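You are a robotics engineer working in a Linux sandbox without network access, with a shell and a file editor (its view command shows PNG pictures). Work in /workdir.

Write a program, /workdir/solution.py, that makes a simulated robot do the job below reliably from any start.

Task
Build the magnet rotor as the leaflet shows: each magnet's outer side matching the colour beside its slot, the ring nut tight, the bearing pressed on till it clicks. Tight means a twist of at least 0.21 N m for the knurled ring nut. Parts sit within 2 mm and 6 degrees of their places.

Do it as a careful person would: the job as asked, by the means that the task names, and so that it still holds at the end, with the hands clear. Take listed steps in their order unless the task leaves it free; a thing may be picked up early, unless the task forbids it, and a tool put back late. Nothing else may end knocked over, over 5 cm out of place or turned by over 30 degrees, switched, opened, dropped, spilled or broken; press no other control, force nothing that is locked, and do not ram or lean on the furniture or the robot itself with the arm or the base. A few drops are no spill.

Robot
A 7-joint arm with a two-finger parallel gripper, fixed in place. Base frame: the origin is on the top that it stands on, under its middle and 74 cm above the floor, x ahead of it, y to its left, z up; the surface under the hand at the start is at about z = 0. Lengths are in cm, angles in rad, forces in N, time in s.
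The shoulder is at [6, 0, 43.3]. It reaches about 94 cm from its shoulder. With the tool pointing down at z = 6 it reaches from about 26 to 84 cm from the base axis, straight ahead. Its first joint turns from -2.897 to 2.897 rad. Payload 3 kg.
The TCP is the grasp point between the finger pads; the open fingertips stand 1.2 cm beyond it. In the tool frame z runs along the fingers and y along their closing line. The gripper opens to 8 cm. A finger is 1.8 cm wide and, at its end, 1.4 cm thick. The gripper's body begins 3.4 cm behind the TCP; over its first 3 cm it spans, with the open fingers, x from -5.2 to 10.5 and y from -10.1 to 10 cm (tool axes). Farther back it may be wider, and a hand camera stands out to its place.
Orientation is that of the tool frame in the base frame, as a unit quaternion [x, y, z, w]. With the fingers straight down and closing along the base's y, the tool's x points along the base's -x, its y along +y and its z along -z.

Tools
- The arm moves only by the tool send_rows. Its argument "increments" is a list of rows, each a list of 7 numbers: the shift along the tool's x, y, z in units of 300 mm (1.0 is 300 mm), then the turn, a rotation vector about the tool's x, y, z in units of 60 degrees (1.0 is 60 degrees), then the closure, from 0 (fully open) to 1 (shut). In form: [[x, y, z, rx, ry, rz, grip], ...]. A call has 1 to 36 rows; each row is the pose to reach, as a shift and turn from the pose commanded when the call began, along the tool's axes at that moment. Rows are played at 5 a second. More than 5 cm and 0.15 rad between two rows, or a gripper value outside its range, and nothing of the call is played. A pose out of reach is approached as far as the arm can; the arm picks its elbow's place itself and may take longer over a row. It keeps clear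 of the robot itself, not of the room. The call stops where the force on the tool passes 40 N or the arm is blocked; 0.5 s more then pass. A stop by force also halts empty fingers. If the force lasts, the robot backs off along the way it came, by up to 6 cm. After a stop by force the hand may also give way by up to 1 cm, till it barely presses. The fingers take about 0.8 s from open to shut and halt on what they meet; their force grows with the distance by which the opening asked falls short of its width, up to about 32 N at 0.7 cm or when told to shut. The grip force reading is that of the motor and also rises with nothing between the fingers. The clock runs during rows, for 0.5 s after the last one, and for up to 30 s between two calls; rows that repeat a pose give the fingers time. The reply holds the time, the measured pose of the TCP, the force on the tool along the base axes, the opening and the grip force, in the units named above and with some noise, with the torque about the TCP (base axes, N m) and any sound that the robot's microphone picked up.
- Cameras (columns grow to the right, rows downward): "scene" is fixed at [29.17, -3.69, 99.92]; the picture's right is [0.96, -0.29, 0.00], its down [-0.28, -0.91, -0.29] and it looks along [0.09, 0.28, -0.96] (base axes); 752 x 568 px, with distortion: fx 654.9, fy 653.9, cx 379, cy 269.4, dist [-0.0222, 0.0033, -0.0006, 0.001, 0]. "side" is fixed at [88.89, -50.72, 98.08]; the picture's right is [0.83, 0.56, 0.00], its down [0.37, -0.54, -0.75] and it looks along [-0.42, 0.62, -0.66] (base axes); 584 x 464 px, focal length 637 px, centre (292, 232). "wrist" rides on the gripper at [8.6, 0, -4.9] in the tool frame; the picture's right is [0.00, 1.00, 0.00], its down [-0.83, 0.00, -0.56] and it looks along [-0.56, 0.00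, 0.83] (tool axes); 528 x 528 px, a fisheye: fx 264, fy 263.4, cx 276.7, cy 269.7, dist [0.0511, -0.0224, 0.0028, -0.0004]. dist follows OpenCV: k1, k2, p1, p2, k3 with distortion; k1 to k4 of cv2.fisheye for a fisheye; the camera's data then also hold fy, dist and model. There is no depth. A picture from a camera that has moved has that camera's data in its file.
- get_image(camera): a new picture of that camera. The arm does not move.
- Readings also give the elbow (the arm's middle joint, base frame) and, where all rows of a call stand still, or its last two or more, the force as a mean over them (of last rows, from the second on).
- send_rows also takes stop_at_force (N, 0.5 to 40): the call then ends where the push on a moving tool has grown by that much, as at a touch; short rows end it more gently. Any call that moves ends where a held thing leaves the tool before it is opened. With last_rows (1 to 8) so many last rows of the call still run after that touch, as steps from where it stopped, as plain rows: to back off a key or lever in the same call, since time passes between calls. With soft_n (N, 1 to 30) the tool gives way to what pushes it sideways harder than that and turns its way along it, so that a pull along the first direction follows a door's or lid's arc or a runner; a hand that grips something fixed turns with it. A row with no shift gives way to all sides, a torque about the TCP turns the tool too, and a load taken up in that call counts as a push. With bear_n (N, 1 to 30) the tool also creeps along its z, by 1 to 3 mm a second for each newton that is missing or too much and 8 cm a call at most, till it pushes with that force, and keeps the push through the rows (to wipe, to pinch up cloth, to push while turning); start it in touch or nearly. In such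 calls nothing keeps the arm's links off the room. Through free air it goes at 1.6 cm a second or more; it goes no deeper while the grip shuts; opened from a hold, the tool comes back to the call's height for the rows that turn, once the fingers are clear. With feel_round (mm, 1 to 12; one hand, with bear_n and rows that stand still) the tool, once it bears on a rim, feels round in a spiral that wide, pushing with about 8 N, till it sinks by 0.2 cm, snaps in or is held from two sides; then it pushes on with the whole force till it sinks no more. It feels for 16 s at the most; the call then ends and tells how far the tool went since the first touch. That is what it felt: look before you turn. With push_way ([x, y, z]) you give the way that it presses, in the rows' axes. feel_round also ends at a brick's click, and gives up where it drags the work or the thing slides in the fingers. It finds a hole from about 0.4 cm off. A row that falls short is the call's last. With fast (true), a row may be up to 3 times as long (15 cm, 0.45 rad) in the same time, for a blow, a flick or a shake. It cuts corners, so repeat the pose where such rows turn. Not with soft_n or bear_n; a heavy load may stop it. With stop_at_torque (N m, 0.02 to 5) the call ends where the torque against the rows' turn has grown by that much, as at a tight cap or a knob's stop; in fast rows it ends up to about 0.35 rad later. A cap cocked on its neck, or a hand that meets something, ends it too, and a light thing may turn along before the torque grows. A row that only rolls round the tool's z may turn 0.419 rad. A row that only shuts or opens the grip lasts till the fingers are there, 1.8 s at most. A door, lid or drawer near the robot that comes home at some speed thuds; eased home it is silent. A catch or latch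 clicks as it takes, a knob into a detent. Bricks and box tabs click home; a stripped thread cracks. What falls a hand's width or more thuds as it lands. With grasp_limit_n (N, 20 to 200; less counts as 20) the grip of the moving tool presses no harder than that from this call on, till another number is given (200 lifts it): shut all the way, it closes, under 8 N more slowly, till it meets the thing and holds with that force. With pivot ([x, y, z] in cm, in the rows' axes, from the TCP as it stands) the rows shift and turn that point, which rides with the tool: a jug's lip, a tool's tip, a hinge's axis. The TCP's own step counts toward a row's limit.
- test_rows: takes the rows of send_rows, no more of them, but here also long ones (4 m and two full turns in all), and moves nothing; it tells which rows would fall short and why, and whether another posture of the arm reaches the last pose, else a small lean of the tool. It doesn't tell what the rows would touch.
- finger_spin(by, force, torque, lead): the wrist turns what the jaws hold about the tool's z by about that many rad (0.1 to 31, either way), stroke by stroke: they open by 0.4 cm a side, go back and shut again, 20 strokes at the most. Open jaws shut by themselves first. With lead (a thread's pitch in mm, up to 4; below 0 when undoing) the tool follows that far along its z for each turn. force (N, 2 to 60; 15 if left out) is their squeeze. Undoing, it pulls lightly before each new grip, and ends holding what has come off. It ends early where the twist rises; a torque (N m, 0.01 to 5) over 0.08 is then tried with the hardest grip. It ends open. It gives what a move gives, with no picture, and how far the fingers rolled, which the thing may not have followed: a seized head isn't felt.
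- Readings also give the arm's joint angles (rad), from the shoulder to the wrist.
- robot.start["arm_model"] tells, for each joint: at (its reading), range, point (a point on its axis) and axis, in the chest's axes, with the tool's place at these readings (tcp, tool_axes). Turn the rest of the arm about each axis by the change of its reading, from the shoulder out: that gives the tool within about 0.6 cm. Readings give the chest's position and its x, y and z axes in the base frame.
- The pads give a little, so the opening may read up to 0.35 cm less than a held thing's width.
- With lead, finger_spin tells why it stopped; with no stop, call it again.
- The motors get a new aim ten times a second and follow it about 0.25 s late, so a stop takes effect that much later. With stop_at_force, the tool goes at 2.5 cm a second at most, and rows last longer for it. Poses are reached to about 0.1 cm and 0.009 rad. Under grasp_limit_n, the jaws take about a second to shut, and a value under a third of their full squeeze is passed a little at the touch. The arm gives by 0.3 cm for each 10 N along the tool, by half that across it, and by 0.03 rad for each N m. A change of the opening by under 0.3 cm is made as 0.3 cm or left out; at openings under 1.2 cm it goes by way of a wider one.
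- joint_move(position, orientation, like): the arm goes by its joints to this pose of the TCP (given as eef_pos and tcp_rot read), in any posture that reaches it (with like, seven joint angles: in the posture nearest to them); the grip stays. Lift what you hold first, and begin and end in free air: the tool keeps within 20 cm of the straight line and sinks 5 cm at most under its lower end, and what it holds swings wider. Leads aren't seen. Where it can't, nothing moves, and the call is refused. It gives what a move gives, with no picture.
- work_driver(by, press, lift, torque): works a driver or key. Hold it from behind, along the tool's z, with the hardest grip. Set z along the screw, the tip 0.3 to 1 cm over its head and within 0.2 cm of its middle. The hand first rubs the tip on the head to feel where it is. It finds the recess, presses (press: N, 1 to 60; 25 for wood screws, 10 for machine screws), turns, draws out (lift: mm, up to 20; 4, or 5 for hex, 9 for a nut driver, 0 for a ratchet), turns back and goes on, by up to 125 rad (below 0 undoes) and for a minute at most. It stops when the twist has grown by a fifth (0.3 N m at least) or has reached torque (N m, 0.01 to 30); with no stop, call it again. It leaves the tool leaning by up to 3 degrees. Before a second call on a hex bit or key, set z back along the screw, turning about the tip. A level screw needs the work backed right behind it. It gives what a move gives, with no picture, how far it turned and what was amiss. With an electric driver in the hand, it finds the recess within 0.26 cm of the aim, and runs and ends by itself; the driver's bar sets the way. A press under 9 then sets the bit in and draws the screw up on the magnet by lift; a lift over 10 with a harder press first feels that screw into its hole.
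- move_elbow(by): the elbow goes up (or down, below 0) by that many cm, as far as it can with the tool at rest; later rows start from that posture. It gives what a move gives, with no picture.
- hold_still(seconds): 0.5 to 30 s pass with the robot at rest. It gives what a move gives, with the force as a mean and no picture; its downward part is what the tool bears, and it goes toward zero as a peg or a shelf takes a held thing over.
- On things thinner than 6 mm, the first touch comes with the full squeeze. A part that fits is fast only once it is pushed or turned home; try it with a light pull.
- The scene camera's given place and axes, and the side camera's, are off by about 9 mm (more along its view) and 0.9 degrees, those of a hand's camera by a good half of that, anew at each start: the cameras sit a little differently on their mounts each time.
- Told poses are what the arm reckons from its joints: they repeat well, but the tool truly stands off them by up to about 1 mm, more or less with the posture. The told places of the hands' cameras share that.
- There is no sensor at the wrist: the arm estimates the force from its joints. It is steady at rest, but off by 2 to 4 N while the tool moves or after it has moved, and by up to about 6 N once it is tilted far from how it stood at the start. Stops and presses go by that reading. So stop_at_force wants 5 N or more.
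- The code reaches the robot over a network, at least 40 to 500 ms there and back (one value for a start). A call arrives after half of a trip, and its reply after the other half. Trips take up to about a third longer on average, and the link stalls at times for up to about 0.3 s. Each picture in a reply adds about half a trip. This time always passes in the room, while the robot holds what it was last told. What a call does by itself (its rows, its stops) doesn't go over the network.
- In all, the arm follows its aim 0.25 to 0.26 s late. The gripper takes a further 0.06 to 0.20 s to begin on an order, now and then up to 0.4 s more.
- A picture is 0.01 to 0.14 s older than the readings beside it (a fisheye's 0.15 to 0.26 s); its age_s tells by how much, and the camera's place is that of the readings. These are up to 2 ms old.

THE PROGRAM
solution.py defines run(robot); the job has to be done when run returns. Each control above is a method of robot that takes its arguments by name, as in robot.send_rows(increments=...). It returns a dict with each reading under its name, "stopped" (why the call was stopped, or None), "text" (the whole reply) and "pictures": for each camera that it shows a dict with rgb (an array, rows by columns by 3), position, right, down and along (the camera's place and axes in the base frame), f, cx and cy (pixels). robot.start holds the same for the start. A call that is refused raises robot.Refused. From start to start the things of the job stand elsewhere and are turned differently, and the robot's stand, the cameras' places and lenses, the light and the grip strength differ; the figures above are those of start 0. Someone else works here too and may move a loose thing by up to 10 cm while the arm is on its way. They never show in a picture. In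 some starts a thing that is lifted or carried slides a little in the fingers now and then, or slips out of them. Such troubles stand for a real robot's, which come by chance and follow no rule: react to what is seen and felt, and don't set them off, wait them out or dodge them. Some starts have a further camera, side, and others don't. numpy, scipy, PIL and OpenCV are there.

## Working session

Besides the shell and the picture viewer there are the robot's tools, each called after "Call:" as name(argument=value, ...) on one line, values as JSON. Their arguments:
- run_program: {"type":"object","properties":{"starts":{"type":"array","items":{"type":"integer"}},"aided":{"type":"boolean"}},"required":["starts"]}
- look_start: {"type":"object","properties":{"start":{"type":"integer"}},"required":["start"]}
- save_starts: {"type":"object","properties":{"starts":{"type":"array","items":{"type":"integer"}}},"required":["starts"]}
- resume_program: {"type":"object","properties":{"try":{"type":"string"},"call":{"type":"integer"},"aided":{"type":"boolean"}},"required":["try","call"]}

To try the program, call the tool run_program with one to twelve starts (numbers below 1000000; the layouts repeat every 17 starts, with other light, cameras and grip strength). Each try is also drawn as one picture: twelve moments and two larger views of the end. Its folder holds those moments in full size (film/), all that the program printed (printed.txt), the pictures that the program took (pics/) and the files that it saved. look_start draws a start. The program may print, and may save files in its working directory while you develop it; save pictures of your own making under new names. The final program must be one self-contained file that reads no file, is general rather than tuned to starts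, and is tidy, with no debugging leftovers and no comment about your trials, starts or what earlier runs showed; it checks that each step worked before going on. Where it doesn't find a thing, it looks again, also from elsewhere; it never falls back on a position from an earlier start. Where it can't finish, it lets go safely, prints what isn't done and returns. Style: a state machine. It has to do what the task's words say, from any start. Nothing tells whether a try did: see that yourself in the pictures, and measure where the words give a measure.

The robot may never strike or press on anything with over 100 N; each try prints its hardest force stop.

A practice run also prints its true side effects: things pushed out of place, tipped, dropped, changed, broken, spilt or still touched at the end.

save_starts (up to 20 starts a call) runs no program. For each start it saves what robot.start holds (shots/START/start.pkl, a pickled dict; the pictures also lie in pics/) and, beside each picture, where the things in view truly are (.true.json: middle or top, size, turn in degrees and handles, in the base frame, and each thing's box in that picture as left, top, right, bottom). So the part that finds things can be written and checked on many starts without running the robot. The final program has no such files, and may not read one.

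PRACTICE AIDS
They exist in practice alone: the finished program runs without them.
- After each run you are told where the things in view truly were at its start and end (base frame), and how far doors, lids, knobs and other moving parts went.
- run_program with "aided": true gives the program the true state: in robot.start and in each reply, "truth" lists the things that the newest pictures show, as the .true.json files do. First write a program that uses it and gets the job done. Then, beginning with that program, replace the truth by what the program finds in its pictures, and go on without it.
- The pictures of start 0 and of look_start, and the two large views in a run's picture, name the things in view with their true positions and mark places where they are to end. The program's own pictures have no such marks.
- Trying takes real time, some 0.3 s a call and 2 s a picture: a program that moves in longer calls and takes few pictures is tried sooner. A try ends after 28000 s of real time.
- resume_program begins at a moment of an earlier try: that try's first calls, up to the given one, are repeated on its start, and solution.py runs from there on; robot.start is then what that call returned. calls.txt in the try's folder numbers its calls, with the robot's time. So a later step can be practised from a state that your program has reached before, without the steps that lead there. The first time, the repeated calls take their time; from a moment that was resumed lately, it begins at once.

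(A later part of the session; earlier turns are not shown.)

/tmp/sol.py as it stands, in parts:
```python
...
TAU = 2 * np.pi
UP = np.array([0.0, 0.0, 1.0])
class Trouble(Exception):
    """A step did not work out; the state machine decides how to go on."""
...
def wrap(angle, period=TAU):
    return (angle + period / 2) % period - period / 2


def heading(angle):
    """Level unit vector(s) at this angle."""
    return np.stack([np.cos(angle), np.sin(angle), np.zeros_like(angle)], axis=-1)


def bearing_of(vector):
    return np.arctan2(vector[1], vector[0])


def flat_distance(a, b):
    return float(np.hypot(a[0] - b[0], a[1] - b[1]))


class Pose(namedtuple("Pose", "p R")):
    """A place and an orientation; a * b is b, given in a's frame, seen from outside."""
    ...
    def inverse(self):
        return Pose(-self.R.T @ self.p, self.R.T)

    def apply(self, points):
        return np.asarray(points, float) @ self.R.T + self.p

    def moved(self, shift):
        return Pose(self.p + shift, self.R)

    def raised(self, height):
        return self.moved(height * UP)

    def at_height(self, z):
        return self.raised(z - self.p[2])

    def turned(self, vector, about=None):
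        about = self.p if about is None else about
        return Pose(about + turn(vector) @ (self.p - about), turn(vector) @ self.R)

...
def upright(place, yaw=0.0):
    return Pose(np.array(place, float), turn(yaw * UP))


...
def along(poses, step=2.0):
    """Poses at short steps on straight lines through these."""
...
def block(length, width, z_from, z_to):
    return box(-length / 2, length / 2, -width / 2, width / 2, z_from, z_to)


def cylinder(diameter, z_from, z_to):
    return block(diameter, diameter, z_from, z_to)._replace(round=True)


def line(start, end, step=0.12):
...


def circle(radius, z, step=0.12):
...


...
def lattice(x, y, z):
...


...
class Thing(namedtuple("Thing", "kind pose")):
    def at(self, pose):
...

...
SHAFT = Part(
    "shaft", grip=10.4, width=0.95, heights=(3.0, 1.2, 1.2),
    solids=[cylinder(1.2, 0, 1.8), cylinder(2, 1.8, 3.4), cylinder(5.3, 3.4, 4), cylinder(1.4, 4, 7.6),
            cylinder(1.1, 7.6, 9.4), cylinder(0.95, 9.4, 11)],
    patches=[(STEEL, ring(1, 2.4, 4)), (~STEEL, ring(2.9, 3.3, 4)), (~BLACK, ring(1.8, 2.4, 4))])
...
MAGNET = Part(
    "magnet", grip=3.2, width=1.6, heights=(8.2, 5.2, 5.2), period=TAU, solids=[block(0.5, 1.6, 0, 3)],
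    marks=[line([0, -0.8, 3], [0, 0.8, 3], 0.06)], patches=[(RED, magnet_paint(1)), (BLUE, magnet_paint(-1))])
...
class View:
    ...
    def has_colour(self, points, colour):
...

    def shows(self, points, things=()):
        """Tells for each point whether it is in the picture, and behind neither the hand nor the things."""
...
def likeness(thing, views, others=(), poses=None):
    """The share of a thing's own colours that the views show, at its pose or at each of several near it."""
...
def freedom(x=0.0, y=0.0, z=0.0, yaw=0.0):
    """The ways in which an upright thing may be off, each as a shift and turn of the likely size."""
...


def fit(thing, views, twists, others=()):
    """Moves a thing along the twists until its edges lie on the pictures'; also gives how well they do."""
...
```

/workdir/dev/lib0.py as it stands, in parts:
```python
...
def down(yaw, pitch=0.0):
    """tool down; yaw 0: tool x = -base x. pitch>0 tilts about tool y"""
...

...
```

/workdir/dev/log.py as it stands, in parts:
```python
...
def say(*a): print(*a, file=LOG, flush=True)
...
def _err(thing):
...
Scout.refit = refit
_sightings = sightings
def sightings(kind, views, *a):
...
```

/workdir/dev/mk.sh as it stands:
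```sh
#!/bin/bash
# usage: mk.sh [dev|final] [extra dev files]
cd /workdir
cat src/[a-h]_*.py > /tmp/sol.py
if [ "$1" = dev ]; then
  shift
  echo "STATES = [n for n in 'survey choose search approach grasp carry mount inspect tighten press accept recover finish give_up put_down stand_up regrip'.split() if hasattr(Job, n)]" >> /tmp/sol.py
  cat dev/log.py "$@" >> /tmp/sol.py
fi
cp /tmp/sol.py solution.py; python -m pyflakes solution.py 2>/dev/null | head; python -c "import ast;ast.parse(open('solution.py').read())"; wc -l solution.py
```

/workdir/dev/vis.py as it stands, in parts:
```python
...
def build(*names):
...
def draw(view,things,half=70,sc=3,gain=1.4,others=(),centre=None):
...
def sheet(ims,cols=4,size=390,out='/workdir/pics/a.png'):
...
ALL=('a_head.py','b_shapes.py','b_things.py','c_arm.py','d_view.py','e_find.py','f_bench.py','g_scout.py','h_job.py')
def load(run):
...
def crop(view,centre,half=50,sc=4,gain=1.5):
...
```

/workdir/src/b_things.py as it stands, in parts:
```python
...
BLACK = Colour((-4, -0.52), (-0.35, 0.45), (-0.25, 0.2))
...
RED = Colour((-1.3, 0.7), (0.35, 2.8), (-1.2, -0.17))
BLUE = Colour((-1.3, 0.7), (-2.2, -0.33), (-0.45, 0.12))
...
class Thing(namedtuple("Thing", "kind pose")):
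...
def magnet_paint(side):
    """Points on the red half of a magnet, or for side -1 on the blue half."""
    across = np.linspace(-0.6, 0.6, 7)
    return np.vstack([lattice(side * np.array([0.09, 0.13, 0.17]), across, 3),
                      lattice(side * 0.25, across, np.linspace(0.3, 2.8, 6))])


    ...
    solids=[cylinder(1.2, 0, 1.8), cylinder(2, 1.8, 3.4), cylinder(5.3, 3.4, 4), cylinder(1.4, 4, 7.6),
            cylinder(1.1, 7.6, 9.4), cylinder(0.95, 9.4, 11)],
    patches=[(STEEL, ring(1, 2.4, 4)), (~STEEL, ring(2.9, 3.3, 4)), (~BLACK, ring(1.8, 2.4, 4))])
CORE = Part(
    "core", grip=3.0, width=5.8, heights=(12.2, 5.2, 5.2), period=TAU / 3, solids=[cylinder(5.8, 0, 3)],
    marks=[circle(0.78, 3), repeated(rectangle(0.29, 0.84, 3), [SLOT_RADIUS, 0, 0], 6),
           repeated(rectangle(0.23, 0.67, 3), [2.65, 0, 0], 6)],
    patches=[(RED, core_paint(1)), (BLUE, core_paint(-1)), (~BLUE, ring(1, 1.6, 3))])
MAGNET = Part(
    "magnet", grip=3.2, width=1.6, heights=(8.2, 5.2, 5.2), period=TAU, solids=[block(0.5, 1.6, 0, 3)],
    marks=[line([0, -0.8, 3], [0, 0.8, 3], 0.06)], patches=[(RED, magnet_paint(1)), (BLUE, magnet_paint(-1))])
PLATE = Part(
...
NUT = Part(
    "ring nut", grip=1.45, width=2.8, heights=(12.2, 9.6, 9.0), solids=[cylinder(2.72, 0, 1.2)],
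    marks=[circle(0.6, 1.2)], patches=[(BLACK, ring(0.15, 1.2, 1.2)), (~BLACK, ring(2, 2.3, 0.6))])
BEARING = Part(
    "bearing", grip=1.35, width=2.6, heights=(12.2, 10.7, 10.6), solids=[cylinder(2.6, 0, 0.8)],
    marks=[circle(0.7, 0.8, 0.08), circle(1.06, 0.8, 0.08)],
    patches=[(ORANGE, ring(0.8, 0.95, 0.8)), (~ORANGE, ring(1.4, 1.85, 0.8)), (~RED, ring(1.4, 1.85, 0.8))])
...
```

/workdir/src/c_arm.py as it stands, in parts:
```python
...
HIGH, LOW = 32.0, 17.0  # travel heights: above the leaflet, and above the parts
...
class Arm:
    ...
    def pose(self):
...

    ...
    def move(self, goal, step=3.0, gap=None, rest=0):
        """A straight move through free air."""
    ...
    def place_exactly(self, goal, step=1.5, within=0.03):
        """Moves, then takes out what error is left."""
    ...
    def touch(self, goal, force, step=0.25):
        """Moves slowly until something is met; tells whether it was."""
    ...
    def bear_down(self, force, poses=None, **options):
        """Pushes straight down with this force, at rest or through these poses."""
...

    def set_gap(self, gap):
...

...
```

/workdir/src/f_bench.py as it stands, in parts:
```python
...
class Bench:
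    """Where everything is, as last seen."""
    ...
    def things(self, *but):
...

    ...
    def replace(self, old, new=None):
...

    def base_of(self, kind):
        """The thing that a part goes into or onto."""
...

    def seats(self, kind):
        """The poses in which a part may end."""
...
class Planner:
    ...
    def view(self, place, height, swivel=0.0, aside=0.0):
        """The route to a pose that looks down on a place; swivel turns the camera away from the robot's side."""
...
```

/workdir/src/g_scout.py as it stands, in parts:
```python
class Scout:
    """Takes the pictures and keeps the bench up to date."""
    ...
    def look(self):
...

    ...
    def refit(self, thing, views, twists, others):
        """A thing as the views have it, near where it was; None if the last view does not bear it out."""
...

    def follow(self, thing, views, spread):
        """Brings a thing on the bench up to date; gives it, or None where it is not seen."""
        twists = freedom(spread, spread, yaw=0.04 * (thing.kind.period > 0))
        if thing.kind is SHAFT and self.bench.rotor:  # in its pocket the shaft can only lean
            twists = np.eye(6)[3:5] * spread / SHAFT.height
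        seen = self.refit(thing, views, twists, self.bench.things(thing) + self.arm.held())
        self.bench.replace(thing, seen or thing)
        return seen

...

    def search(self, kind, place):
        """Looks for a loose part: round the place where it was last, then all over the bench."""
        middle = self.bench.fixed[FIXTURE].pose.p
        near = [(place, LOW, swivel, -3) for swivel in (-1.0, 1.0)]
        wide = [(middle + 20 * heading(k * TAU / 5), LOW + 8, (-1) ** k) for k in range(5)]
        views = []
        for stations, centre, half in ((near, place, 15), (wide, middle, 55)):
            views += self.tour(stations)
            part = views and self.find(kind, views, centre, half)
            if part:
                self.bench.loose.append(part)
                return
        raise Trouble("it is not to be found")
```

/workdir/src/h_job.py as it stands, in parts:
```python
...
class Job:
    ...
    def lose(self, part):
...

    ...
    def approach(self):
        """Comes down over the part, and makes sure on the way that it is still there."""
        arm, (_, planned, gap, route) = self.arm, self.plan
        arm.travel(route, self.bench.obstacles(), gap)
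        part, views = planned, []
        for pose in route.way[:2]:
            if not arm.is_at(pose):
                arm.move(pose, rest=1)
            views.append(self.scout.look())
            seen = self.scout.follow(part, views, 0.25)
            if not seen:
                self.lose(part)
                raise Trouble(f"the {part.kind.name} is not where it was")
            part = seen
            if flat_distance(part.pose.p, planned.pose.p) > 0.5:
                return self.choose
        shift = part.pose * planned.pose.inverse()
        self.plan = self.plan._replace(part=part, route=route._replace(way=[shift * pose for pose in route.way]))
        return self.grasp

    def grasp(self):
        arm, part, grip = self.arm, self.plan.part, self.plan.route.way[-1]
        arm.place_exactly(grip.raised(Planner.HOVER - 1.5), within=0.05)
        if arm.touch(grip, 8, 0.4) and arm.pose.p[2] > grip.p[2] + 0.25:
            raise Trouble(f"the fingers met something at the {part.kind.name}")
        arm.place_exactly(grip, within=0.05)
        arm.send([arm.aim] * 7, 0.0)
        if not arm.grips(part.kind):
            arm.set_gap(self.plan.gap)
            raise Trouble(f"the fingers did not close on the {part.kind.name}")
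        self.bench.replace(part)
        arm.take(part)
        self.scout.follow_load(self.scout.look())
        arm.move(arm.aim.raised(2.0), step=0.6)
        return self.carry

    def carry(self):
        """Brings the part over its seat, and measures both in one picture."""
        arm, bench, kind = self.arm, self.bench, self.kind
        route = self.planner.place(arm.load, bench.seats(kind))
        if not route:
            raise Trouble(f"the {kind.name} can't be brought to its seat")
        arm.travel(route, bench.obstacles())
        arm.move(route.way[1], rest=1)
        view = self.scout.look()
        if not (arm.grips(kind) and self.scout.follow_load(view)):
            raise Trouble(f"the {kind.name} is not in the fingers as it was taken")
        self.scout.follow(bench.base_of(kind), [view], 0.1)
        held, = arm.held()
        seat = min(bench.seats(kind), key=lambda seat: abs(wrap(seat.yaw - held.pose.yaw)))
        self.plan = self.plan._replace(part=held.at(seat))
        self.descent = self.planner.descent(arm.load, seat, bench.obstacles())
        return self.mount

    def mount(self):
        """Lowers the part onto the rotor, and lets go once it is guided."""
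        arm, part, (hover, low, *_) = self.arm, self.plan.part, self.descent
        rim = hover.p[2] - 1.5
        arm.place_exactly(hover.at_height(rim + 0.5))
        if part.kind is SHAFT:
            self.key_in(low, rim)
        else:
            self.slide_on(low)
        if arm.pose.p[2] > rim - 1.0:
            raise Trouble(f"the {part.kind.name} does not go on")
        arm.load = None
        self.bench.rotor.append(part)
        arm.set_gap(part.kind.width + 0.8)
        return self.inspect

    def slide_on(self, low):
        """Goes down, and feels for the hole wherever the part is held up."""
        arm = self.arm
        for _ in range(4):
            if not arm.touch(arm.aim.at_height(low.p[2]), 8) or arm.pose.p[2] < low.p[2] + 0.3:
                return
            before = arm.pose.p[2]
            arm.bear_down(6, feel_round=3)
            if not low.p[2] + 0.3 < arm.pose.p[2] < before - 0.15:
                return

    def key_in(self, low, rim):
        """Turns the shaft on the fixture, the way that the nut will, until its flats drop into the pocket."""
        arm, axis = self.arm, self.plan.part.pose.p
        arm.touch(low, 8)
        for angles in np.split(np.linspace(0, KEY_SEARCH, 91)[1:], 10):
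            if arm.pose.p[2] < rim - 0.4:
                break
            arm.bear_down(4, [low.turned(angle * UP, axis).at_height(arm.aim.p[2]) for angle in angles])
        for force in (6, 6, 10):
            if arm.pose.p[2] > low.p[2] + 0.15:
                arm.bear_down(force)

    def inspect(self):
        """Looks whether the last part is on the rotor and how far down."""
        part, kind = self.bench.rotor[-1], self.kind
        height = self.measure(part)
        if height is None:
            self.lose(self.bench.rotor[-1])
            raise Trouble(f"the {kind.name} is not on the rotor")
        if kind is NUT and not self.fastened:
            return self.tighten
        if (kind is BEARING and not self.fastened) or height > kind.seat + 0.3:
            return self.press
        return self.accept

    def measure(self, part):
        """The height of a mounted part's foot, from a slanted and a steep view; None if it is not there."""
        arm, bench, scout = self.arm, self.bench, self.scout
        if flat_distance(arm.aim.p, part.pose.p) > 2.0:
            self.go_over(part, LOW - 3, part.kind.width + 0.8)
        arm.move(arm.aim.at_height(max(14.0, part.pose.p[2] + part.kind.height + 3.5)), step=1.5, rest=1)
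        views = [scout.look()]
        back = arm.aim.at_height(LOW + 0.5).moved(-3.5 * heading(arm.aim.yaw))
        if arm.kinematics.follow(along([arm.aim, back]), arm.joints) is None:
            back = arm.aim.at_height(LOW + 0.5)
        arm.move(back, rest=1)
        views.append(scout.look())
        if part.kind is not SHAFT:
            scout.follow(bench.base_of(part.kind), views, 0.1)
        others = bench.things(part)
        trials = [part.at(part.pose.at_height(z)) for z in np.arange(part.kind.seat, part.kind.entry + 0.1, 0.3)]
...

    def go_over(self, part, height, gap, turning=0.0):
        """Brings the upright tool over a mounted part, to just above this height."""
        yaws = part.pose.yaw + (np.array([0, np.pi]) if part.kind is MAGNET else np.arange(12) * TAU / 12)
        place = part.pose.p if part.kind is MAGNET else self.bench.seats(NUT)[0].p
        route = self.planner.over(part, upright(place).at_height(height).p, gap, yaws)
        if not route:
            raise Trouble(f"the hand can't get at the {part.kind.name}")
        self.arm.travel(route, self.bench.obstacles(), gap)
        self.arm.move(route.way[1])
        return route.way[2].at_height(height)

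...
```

```bash
cd /workdir; cat > /tmp/t.py <<'E'
exec(open('/workdir/dev/vis.py').read()); build(*ALL); np.set_printoptions(precision=2,suppress=True,linewidth=200)
S=load('013'); ims=[]
for i,s in enumerate(S):
    if s['tag'].startswith('grasp magnet'):
        V=[S[i-2]['view'],S[i-1]['view']]; m=s['held'][0]; oth=s['things']
        t=min([t for t in S[i-1]['truth'] if 'magnet' in t['name']],key=lambda t:np.linalg.norm(t['centre']-m.pose.p))
        o=[]
        for W in (V,V+[s['view']]):
            a,q=fit(m,W,freedom(.1,.1,.1,.02),oth); o.append((a.pose.p[2].round(2),(s['tool'].R.T@(a.pose.p-t['centre']))[:2],round(q,2)))
        print(i,o)
s=S[-1]
for t in s['truth']:
    if 'magnet' in t['name'] and t['centre'][2]<1: print(t); ims.append(crop(S[-1]['view'],t['centre'],24,8))
ims.append(crop(S[22]['view'],S[23]['held'][0].pose.apply([0,0,2]),36,8))
for i in (24,31,50,56):
    s=S[i]; h=s['held'][0]; T=s['tool']; hp=T.inverse()*h.pose; h=h.at(T*Pose(np.array([-0.1,0,3.2]),hp.R))
    ims.append(draw(s['view'],[h],44,6,1.5,s['things']))
sheet(ims)
E
python /tmp/t.py
```

```text
23 [(np.float64(0.34), array([ 0.05, -0.01]), 0.86), (np.float64(0.32), array([ 0.04, -0.01]), 0.8)]
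30 [(np.float64(0.33), array([0.08, 0.02]), 0.76), (np.float64(0.39), array([0.12, 0.03]), 0.68)]
37 [(np.float64(0.29), array([-0.  ,  0.01]), 0.89), (np.float64(0.43), array([0.11, 0.01]), 0.78)]
43 [(np.float64(0.38), array([0.01, 0.05]), 0.71), (np.float64(0.52), array([0.08, 0.04]), 0.68)]
49 [(np.float64(0.33), array([0.02, 0.  ]), 0.73), (np.float64(0.3), array([0.  , 0.01]), 0.72)]
55 [(np.float64(0.3), array([-0.03,  0.02]), 0.71), (np.float64(0.34), array([-0.  ,  0.01]), 0.69)]
{'name': 'rotor magnet', 'centre': [45.1, -7.6, 0.3], 'size': [0.5, 1.6, 3.0], 'yaw': -122.0, 'tilt': 90, 'foot_top_z': [0.0, 0.5]}
{'name': 'rotor magnet', 'centre': [43.3, 2.1, 0.3], 'size': [0.5, 1.6, 3.0], 'yaw': 128.0, 'tilt': 90, 'foot_top_z': [0.0, 0.5]}
{'name': 'rotor magnet', 'centre': [50.8, -13.7, 0.8], 'size': [0.5, 1.6, 3.0], 'yaw': 17.0, 'tilt': 90, 'foot_top_z': [0.0, 1.6]}
```

View /workdir/pics/a.png

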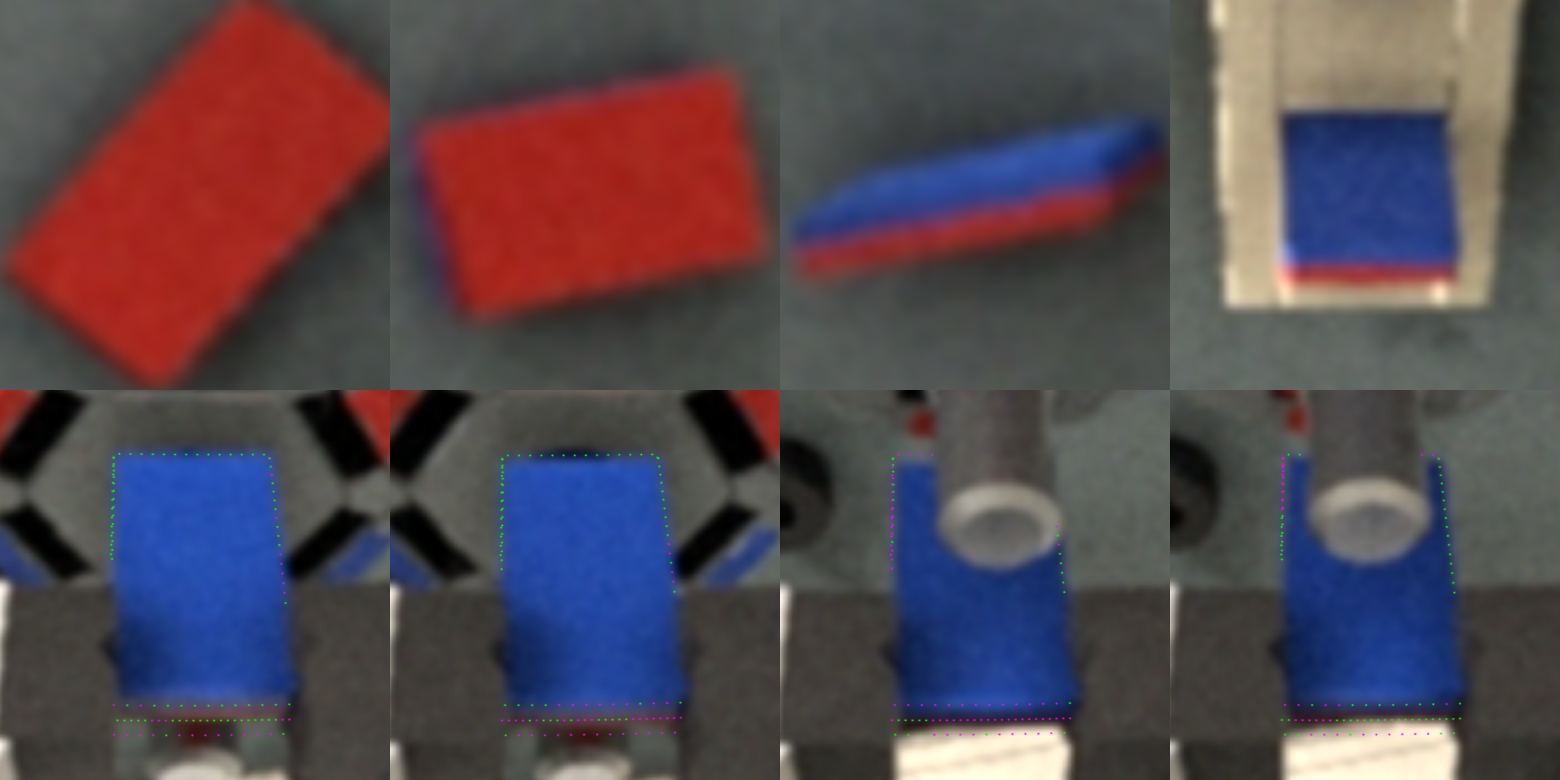

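```bash
cd /workdir; cat > /tmp/t.py <<'E'
exec(open('/workdir/dev/vis.py').read()); build(*ALL); np.set_printoptions(precision=2,suppress=True,linewidth=220)
S=load('013')
def tr(s,p): return np.array(min([t for t in s['truth'] if 'magnet' in t['name']],key=lambda t:np.linalg.norm(t['centre']-p))['centre'])
for th,w,lo,hi,mk in ((0.5,1.6,0,3,3),(0.44,1.56,0.03,2.92,2.93),(0.42,1.56,0.04,2.9,2.9),(0.46,1.58,0.02,2.9,2.92)):
    MAGNET.solids=[block(th,w,lo,hi)]; MAGNET.marks=[line([0,-0.75,mk],[0,0.75,mk],0.06)]
    A=[];B=[];C=[];Q=[]
    for i,s in enumerate(S):
        if s['tag'].startswith('grasp magnet'):
            m=s['held'][0]; oth=s['things']; R=s['tool'].R
            a,q=fit(m,[S[i-2]['view'],S[i-1]['view']],freedom(.25,.25,0,.04),oth); A.append((R.T@(a.pose.p-tr(S[i-1],m.pose.p)))[0])
            a,q1=fit(m,[s['view']],freedom(.12,.12),oth); B.append((R.T@(a.pose.p-tr(s,m.pose.p)))[0])
            u=S[i+1]; h=u['held'][0]; h=h.at(u['tool']*s['tool'].inverse()*m.pose); a,q2=fit(h,[u['view']],freedom(.12,.12),u['things']); C.append((u['tool'].R.T@(a.pose.p-tr(u,h.pose.p)))[0]); Q.append((q,q1,q2))
    print((th,w,lo,hi,mk),'rack',np.array(A),'grasp',np.array(B),'hover',np.array(C),np.mean(Q,0))
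E
python /tmp/t.py
```

```text
(0.5, 1.6, 0, 3, 3) rack [0.09 0.14 0.09 0.02 0.07 0.04] grasp [-0.04  0.06  0.01 -0.13 -0.07 -0.18] hover [ 0.23  0.2   0.09  0.19 -0.06 -0.1 ] [0.77 0.65 0.71]
(0.44, 1.56, 0.03, 2.92, 2.93) rack [ 0.04  0.08  0.02 -0.04  0.02 -0.02] grasp [ 0.04 -0.03  0.12 -0.24  0.03 -0.3 ] hover [ 0.11  0.08 -0.03  0.06  0.07  0.03] [0.77 0.59 0.68]
(0.42, 1.56, 0.04, 2.9, 2.9) rack [ 0.02  0.05 -0.01 -0.07 -0.01 -0.04] grasp [-0.01  0.11  0.08 -0.28 -0.01 -0.34] hover [ 0.08  0.07 -0.01  0.07  0.02 -0.01] [0.78 0.58 0.68]
(0.46, 1.58, 0.02, 2.9, 2.92) rack [ 0.03  0.07  0.01 -0.05  0.01 -0.03] grasp [ 0.02 -0.05 -0.09 -0.26  0.   -0.31] hover [ 0.08  0.06 -0.04  0.04  0.06 -0.01] [0.81 0.61 0.76]
```

```bash
cd /workdir; cat > /tmp/t.py <<'E'
exec(open('/workdir/dev/vis.py').read()); build(*ALL); np.set_printoptions(precision=2,suppress=True,linewidth=220)
S=load('013'); ims=[]
for i in (9,10,13,14,18,19,20,50):
    s=S[i]; t=[u for u in s['things'] if u.kind is SHAFT][0]
    if i>10: t=t.at(upright([52.33,-4.23,1.2]))
    oth=[u for u in s['things']+s['held'] if u.kind is not SHAFT]
    ims.append(draw(s['view'],[t],60 if i<19 else 45,5,1.5,oth,centre=t.pose.apply([0,0,7.5 if i<19 else 9.5])))
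sheet(ims)
E
python /tmp/t.py
```

```text
(no output)
```

View /workdir/pics/a.png

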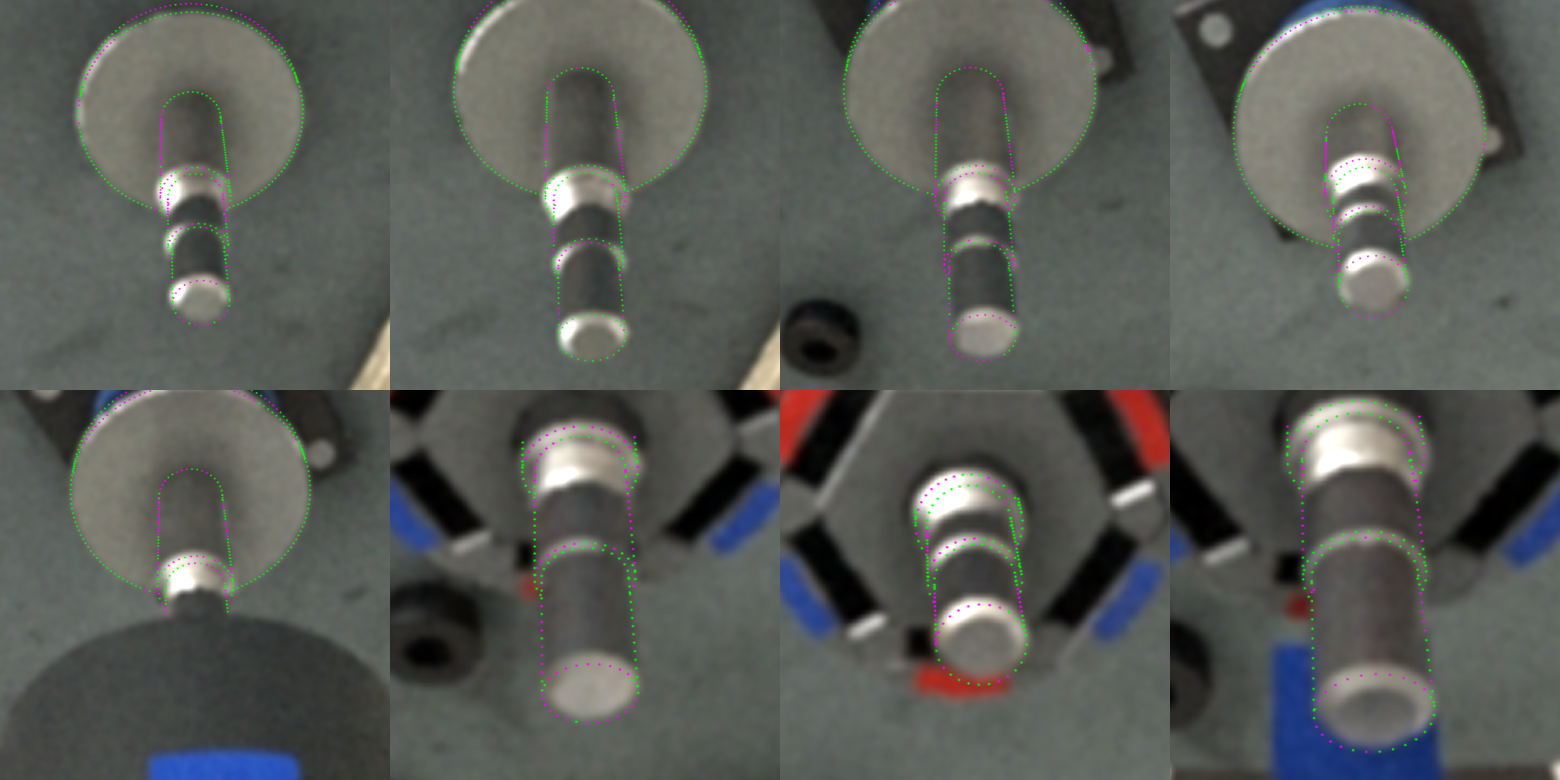

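```bash
cd /workdir; ls -l --time-style=full-iso runs/013_start10 | head; python - <<'E'
s=open('src/b_things.py').read()
s=s.replace('''cylinder(1.1, 7.6, 9.4), cylinder(0.95, 9.4, 11)],
''','''cylinder(1.1, 7.6, 9.4), cylinder(0.95, 9.4, 10.86)],
    marks=[circle(0.56, 8.4), circle(0.35, 11)],
''')
s=s.replace('''period=TAU, solids=[block(0.5, 1.6, 0, 3)],
    marks=[line([0, -0.8, 3], [0, 0.8, 3], 0.06)], patches=[(RED, magnet_paint(1)), (BLUE, magnet_paint(-1))])''','''period=TAU, solids=[block(0.46, 1.58, 0.02, 2.9)],
    marks=[line([0, -0.75, 2.92], [0, 0.75, 2.92], 0.06)], patches=[(RED, magnet_paint(1)), (BLUE, magnet_paint(-1))])''')
s=s.replace("lattice(side * np.array([0.09, 0.13, 0.17]), across, 3),","lattice(side * np.array([0.08, 0.12, 0.16]), across, 2.92),")
s=s.replace("lattice(side * 0.25, across, np.linspace(0.3, 2.8, 6))","lattice(side * 0.25, across, np.linspace(0.3, 2.7, 6))")
open('src/b_things.py','w').write(s)

s=open('src/g_scout.py').read()
a=s.index('    def follow(self'); b=s.index('    def search(self')
s=s[:a]+'''    def follow(self, part, views):
        """Brings a loose part up to date; gives it, or None where it is not seen."""
        seen = self.refit(part, views, freedom(0.25, 0.25, yaw=0.04 * (part.kind.period > 0)), self.bench.things(part))
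        self.bench.replace(part, seen or part)
        return seen

    def follow_base(self, kind, views):
        """Brings up to date what a part goes onto: the core may have turned, and the shaft may lean in its pocket."""
        if kind is not SHAFT:
            base = self.bench.base_of(kind)
            twists = freedom(0.1, 0.1, yaw=0.04) if base.kind is CORE else np.eye(6)[3:5] * 0.008
            seen, quality = fit(base, views, twists, self.bench.things(base) + self.arm.held())
            if quality > 0.3:
                self.bench.replace(base, seen)

    def follow_load(self, view):
        """Brings the held part's place in the fingers up to date; tells whether it is seen there."""
        arm = self.arm
        part, = arm.held()
        seen = self.refit(part, [view], freedom(0.1, 0.1, yaw=0.03 * (part.kind is CORE)), self.bench.things())
        if seen:
            arm.load = seen.at(arm.pose.inverse() * seen.pose)
        return seen is not None

    def height_on_rotor(self, part, views):
        """How high the foot of a mounted part is; None where the views do not show the part."""
        kind, others = part.kind, self.bench.things(part)
        if kind is MAGNET:  # its top lies a little under the core's, and shows all the same
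            part = part.at(self.bench.seats(MAGNET)[0])
            others = [other.at(other.pose.raised(-0.15)) if other.kind is CORE else other for other in others]
        trials = [part.at(part.pose.at_height(z)) for z in np.arange(kind.seat, kind.entry, 0.15)]
        scores = [likeness(trial, views, others) - 0.05 * (trial.pose.p[2] - kind.seat) for trial in trials]
        seen = trials[np.argmax(scores)]
        if max(scores) < 0.3:
            return None
        if kind is not MAGNET:
            seen = self.refit(seen, views, freedom(0.1, 0.1, 0.2, 0.04 * (kind is CORE)), others)
        if seen:
            self.bench.replace(self.bench.rotor[-1], seen.at(seen.pose.at_height(kind.seat)))
        return seen and seen.pose.p[2]

    def slot_is_empty(self, views):
        """Tells whether the mouth of the slot that is next looks black."""
        mouth = self.bench.seats(MAGNET)[0].apply(lattice([-0.1, 0, 0.1], np.linspace(-0.6, 0.6, 7), 3))
        hiding = [self.bench.rotor[0], *self.arm.held()]
        black = np.concatenate([(view.has_colour(mouth, BLACK) & view.has_colour(mouth, ~BLUE)
                                 & view.has_colour(mouth, ~RED))[view.shows(mouth, hiding)] for view in views])
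        return black.sum() >= 0.6 * len(black)

'''+s[b:]
open('src/g_scout.py','w').write(s)

s=open('src/h_job.py').read()
s=s.replace("self.scout.follow(part, views, 0.25)","self.scout.follow(part, views)")
s=s.replace("        self.scout.follow_load(self.scout.look())\n","")
s=s.replace("        self.scout.follow(bench.base_of(kind), [view], 0.1)\n",'''        self.scout.follow_base(kind, [view])
        if kind is MAGNET and not self.scout.slot_is_empty([view]):
            raise Trouble("the slot is not empty")
''')
a=s.index('    def mount(self'); b=s.index('    def key_in(self')
s=s[:a]+'''    def mount(self):
        """Lowers the part onto the rotor, and lets go once it is guided."""
        arm, part, (hover, low, *_) = self.arm, self.plan.part, self.descent
        rim = hover.p[2] - 1.5
        if part.kind is SHAFT:
            self.key_in(low, rim)
        else:
            self.slide_on(low, rim)
        if arm.pose.p[2] > rim - 1.0:
            raise Trouble(f"the {part.kind.name} does not go on")
        arm.load = None
        self.bench.rotor.append(part)
        arm.set_gap(part.kind.width + 0.8)
        return self.inspect

    def slide_on(self, low, rim):
        """Goes down; where the part meets the rim, it hops a little aside and tries again."""
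        arm, hop = self.arm, 0.11 if self.kind is MAGNET else 0.16
        for forward, aside in ((0, 0), (-1, 0), (1, 0), (0, 1), (0, -1), (-2, 0), (2, 0)):
            goal = low * upright([0, 0, 0]).moved(0).moved(0)
            goal = low.moved(hop * (forward * heading(low.yaw) + aside * heading(low.yaw + TAU / 4)))
            arm.place_exactly(goal.at_height(rim + 0.5))
            arm.touch(goal, 8)
            if arm.pose.p[2] < rim - 0.5:
                break
            arm.move(arm.aim.at_height(rim + 0.5), step=0.5)
        if low.p[2] + 0.5 < arm.pose.p[2] < rim - 0.5:
            arm.bear_down(6, feel_round=2)

'''.replace("            goal = low * upright([0, 0, 0]).moved(0).moved(0)\n","")+s[b:]
s=s.replace('''        arm, axis = self.arm, self.plan.part.pose.p
''','''        arm, axis = self.arm, self.plan.part.pose.p
        arm.place_exactly(low.at_height(rim + 0.5))
''')
a=s.index('    def inspect(self'); b=s.index('    def go_over(self')
s=s[:a]+'''    def inspect(self):
        """Looks whether the last part is on the rotor, and how far down."""
        scout, kind = self.scout, self.kind
        views = self.views_of(self.bench.rotor[-1])
        scout.follow_base(kind, views)
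        height = scout.height_on_rotor(self.bench.rotor[-1], views)
        if height is None:
            if kind is not MAGNET or scout.slot_is_empty(views):
                self.lose(self.bench.rotor[-1])
            raise Trouble(f"the {kind.name} does not show on the rotor")
        if kind is NUT and not self.fastened:
            return self.tighten
        if (kind is BEARING and not self.fastened) or height > kind.seat + 0.25:
            return self.press
        return self.accept

    def views_of(self, part):
        """A slanted and a steep view of a mounted part."""
        arm = self.arm
        if flat_distance(arm.aim.p, part.pose.p) > 2.0:
            self.go_over(part, LOW - 3, part.kind.width + 0.8)
        arm.move(arm.aim.at_height(max(14.0, part.pose.p[2] + part.kind.height + 3.5)), step=1.5, rest=1)
        slanted, above = self.scout.look(), arm.aim.at_height(LOW + 0.5)
        back = above.moved(-3.5 * heading(above.yaw))
        arm.move(above if arm.kinematics.follow(along([arm.aim, back]), arm.joints) is None else back, rest=1)
        return [slanted, self.scout.look()]

'''+s[b:]
open('src/h_job.py','w').write(s)
s=open('dev/log.py').read()
s=s.replace('''_sightings = sightings''','''_fb = Scout.follow_base
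def follow_base(self, kind, views):
    a = self.bench.base_of(kind); _fb(self, kind, views); b = self.bench.base_of(kind); top = [0, 0, a.kind.height]
    if kind is not SHAFT: say(f'  base {a.kind.name} n{len(views)} top {b.pose.apply(top)} moved {b.pose.apply(top) - a.pose.apply(top)}', _err(b), 'KEPT' if a is b else '')
Scout.follow_base = follow_base
_hr = Scout.height_on_rotor
def hr(self, part, views):
    h = _hr(self, part, views); say('  height', h, _err(part)); return h
Scout.height_on_rotor = hr
_sightings = sightings''')
open('dev/log.py','w').write(s)
E
cat > /tmp/t.py <<'E'
exec(open('/workdir/dev/vis.py').read()); build(*ALL); np.set_printoptions(precision=2,suppress=True,linewidth=220)
S=load('013')
class A: 
    h=[]
    def held(s): return s.h
for i,slot in ((26,None),(33,None),(51,None),(24,0),(31,0),(50,0),(56,0)):
    s=S[i]; b=Bench(); b.fixed={t.kind:t for t in s['things'] if not isinstance(t.kind,Part)}; b.rotor=[[t for t in s['things'] if t.kind is k][0] for k in (SHAFT,CORE)]
    c=b.rotor[1].pose; b.slots=[int(round(wrap(bearing_of(s['tool'].p-c.p)-c.yaw)/(TAU/6)))%6]; a=A(); a.h=s['held']; sc=Scout(None,a,b,None)
    V=[s['view']]+([S[i+1]['view']] if slot is None else [])
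    sc.follow_base(MAGNET,V)
    if slot is None:
        m=Thing(MAGNET,b.seats(MAGNET)[0]); b.rotor.append(m); print(i,sc.height_on_rotor(m,V),sc.slot_is_empty(V))
        oth=[o.at(o.pose.raised(-.15)) if o.kind is CORE else o for o in b.things(b.rotor[-1])]
        print(np.array([likeness(m.at(m.pose.raised(z)),V,oth) for z in np.arange(0,1.5,.15)]),likeness(m.at(m.pose.turned(np.pi*UP)),V,oth))
    else: print(i,'empty?',sc.slot_is_empty(V))
for i in (13,18,19,24,26,33,50,51):
    s=S[i]; t=Thing(SHAFT,upright([52.33,-4.23,1.2])); oth=[u for u in s['things']+s['held'] if u.kind is not SHAFT]
    V=[s['view']]+([S[i+1]['view']] if s['tag'].startswith('insp') else [])
    a,q=fit(t,V,np.eye(6)[3:5]*0.008,oth); print(i,a.pose.apply([0,0,11]),round(q,2),[u['centre'] for u in s['truth'] if 'shaft' in u['name']])
E
python /tmp/t.py
```

```text
total 56604
-rw-r--r-- 1 agent agent     7579 1970-01-01 00:00:00.000000000 +0000 calls.txt
drwxr-xr-x 2 agent agent     4096 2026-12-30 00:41:29.616349112 +0000 film
-rw-r--r-- 1 agent agent  1189390 1970-01-01 00:00:00.000000000 +0000 film.png
-rw-r--r-- 1 agent agent    27315 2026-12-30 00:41:07.216348168 +0000 log.txt
drwxr-xr-x 2 agent agent     4096 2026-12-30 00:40:33.570339615 +0000 pics
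-rw-r--r-- 1 agent agent      660 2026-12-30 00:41:09.384348259 +0000 printed.txt
-rw-r--r-- 1 agent agent 56640889 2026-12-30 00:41:09.384348259 +0000 shots.pkl
-rw-r--r-- 1 agent agent    71470 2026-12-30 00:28:21.511002476 +0000 solution.py
26 5.2 False
[0.92 0.57 0.24 0.14 0.07 0.12 0.12 0.06 0.12 0.11] 0.0
33 5.2 False
[0.68 0.49 0.29 0.1  0.   0.12 0.06 0.   0.11 0.06] 0.0
51 5.2 False
[0.67 0.64 0.62 0.54 0.43 0.36 0.39 0.34 0.31 0.35] 0.0
24 empty? True
31 empty? False
50 empty? True
56 empty? False
13 [52.3  -4.21 12.2 ] 0.61 [[52.3, -4.3, 6.7]]
18 [52.15 -4.33 12.2 ] 0.61 [[52.3, -4.3, 6.7]]
19 [52.35 -4.23 12.2 ] 0.62 [[52.3, -4.3, 6.7]]
24 [52.32 -4.24 12.2 ] 0.81 [[52.3, -4.3, 6.7]]
26 [52.33 -4.23 12.2 ] 0.62 [[52.3, -4.3, 6.7]]
33 [52.36 -4.18 12.2 ] 0.58 [[52.4, -4.2, 6.7]]
50 [52.37 -4.22 12.2 ] 0.57 [[52.4, -4.2, 6.7]]
51 [52.33 -4.21 12.2 ] 0.59 [[52.4, -4.2, 6.7]]
```

```bash
cd /workdir; python - <<'E'
s=open('src/g_scout.py').read()
a=s.index('    def follow_base(self'); b=s.index('    def follow_load(self')
s=s[:a]+'''    def follow_base(self, kind, views):
        """Brings up to date what a part goes onto: the core may have turned, and the shaft may lean in its pocket."""
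        base = self.bench.base_of(kind)
        others, top = self.bench.things(base) + self.arm.held(), base.pose.apply([[0, 0, base.kind.height]])
        if base.kind is CORE:
            seen, quality = fit(base, views, freedom(0.1, 0.1, yaw=0.04), others)
        elif base.kind is SHAFT and views[-1].shows(top, others)[0]:
            seen, quality = fit(base, views, np.eye(6)[3:5] * 0.008, others)
        else:
            return
        if quality > 0.3:
            self.bench.replace(base, seen)

'''+s[b:]
open('src/g_scout.py','w').write(s)
E
dev/mk.sh dev
```

```text
1530 solution.py
```

Call:
run_program(starts=[10,1], aided=true)

```text
start 10: the program ran to its end; ended at 781 s after 422 calls; force stops 0; side effects: pole bearing is still touched; picture: runs/014_start10/film.png
truly, at the start (base frame, cm): rotor shaft middle [48.2, -19.6, 5.5], turned -115.0 degrees; balancing plate middle [37.0, 13.4, 0.4], turned 131.0 degrees; slotted rotor core middle [27.8, 6.1, 1.5], turned 20.0 degrees; rotor magnet middle [60.8, -17.0, 1.9], turned -45.0 degrees; rotor magnet middle [63.1, -19.2, 1.9], turned 135.0 degrees; rotor magnet middle [65.3, -21.5, 1.9], turned 135.0 degrees; rotor magnet middle [67.6, -23.8, 1.9], turned -45.0 degrees; rotor magnet middle [69.9, -26.0, 1.9], turned 135.0 degrees; rotor magnet middle [72.1, -28.3, 1.9], turned -45.0 degrees; knurled ring nut middle [65.2, -4.0, 0.6], turned 112.0 degrees; rotor bearing middle [74.0, -4.1, 0.4], turned -90.0 degrees
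truly, at the end (base frame, cm): rotor shaft middle [52.3, -4.3, 6.7], turned -46.0 degrees; balancing plate middle [52.3, -4.3, 8.6], turned 86.0 degrees; slotted rotor core middle [52.3, -4.3, 6.7], turned 16.0 degrees; rotor magnet middle [52.8, -2.2, 6.7], turned -104.0 degrees; rotor magnet middle [51.8, -6.3, 6.7], turned -104.0 degrees; rotor magnet middle [50.8, -2.8, 6.7], turned 136.0 degrees; rotor magnet middle [54.3, -3.7, 6.7], turned 16.0 degrees; rotor magnet middle [53.8, -5.7, 6.7], turned 136.0 degrees; rotor magnet middle [50.3, -4.8, 6.7], turned 16.0 degrees; knurled ring nut middle [52.3, -4.3, 9.6], turned 91.0 degrees; rotor bearing middle [52.3, -4.3, 16.0], turned -134.0 degrees; leaflet middle [78.5, 13.1, 13.3], turned -51.0 degrees
  (9) approach: the ring nut is not where it was
  (10) mount: the bearing does not go on
  (10) carry: the bearing is not in the fingers as it was taken
  (10) carry: the bearing is not in the fingers as it was taken
  (10) carry: the bearing is not in the fingers as it was taken
  (10) carry: the bearing is not in the fingers as it was taken
  (10) carry: the bearing is not in the fingers as it was taken
  (10) carry: the bearing is not in the fingers as it was taken
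  (10) carry: the bearing is not in the fingers as it was taken
  (10) carry: the bearing is not in the fingers as it was taken
Not done: bearing
time 780.8

start 1: the program ran to its end; ended at 623 s after 352 calls; force stops 0; side effects: none; picture: runs/014_start1/film.png
truly, at the start (base frame, cm): rotor shaft middle [30.4, -12.0, 5.5], turned -73.0 degrees; balancing plate middle [30.2, 0.0, 0.4], turned 58.0 degrees; slotted rotor core middle [26.6, -22.0, 1.5], turned -85.0 degrees; rotor magnet middle [21.0, -50.0, 1.9], turned -90.0 degrees; rotor magnet middle [21.0, -53.2, 1.9], turned 90.0 degrees; rotor magnet middle [21.0, -56.4, 1.9], turned 90.0 degrees; rotor magnet middle [21.0, -59.6, 1.9], turned -90.0 degrees; rotor magnet middle [21.0, -62.8, 1.9], turned 90.0 degrees; rotor magnet middle [21.0, -66.0, 1.9], turned -90.0 degrees; knurled ring nut middle [22.5, -40.7, 0.6], turned 147.0 degrees; rotor bearing middle [38.9, -58.8, 0.4], turned 3.0 degrees; leaflet middle [55.8, -36.9, 13.3], turned -84.0 degrees
truly, at the end (base frame, cm): rotor shaft middle [24.0, -35.0, 6.7], turned -93.0 degrees; balancing plate middle [30.2, 0.0, 0.4], turned 58.0 degrees; slotted rotor core middle [24.0, -35.0, 6.7], turned -150.0 degrees; rotor magnet middle [21.0, -50.0, 1.9], turned -90.0 degrees; rotor magnet middle [25.8, -33.9, 6.7], turned -150.0 degrees; rotor magnet middle [24.0, -37.1, 6.7], turned 90.0 degrees; rotor magnet middle [25.8, -36.0, 6.7], turned -30.0 degrees; rotor magnet middle [24.0, -32.9, 6.7], turned 90.0 degrees; rotor magnet middle [22.2, -34.0, 6.7], turned -29.0 degrees; knurled ring nut middle [22.5, -40.7, 0.6], turned 147.0 degrees; rotor bearing middle [38.9, -58.8, 0.4], turned 3.0 degrees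; leaflet middle [55.8, -36.9, 13.3], turned -84.0 degrees
  (6) press: the magnet needed a push
  (6) press: the magnet needed a push
  (6) press: the magnet needed a push
  (6) press: the magnet needed a push
  (6) press: the magnet needed a push
  (6) press: the magnet needed a push
  (6) press: the magnet needed a push
  (6) press: the magnet needed a push
  (6) press: the magnet needed a push
Not done: magnet, magnet, plate, ring nut, bearing
time 623.2
```

```bash
cd /workdir; ls runs
```

```text
002_start0
003_start10
004_start0
005_start10
006_start10
007_start10
008_start10
009_start10
010_start10
011_start10
012_start0
012_start15
013_start10
014_start1
014_start10
```

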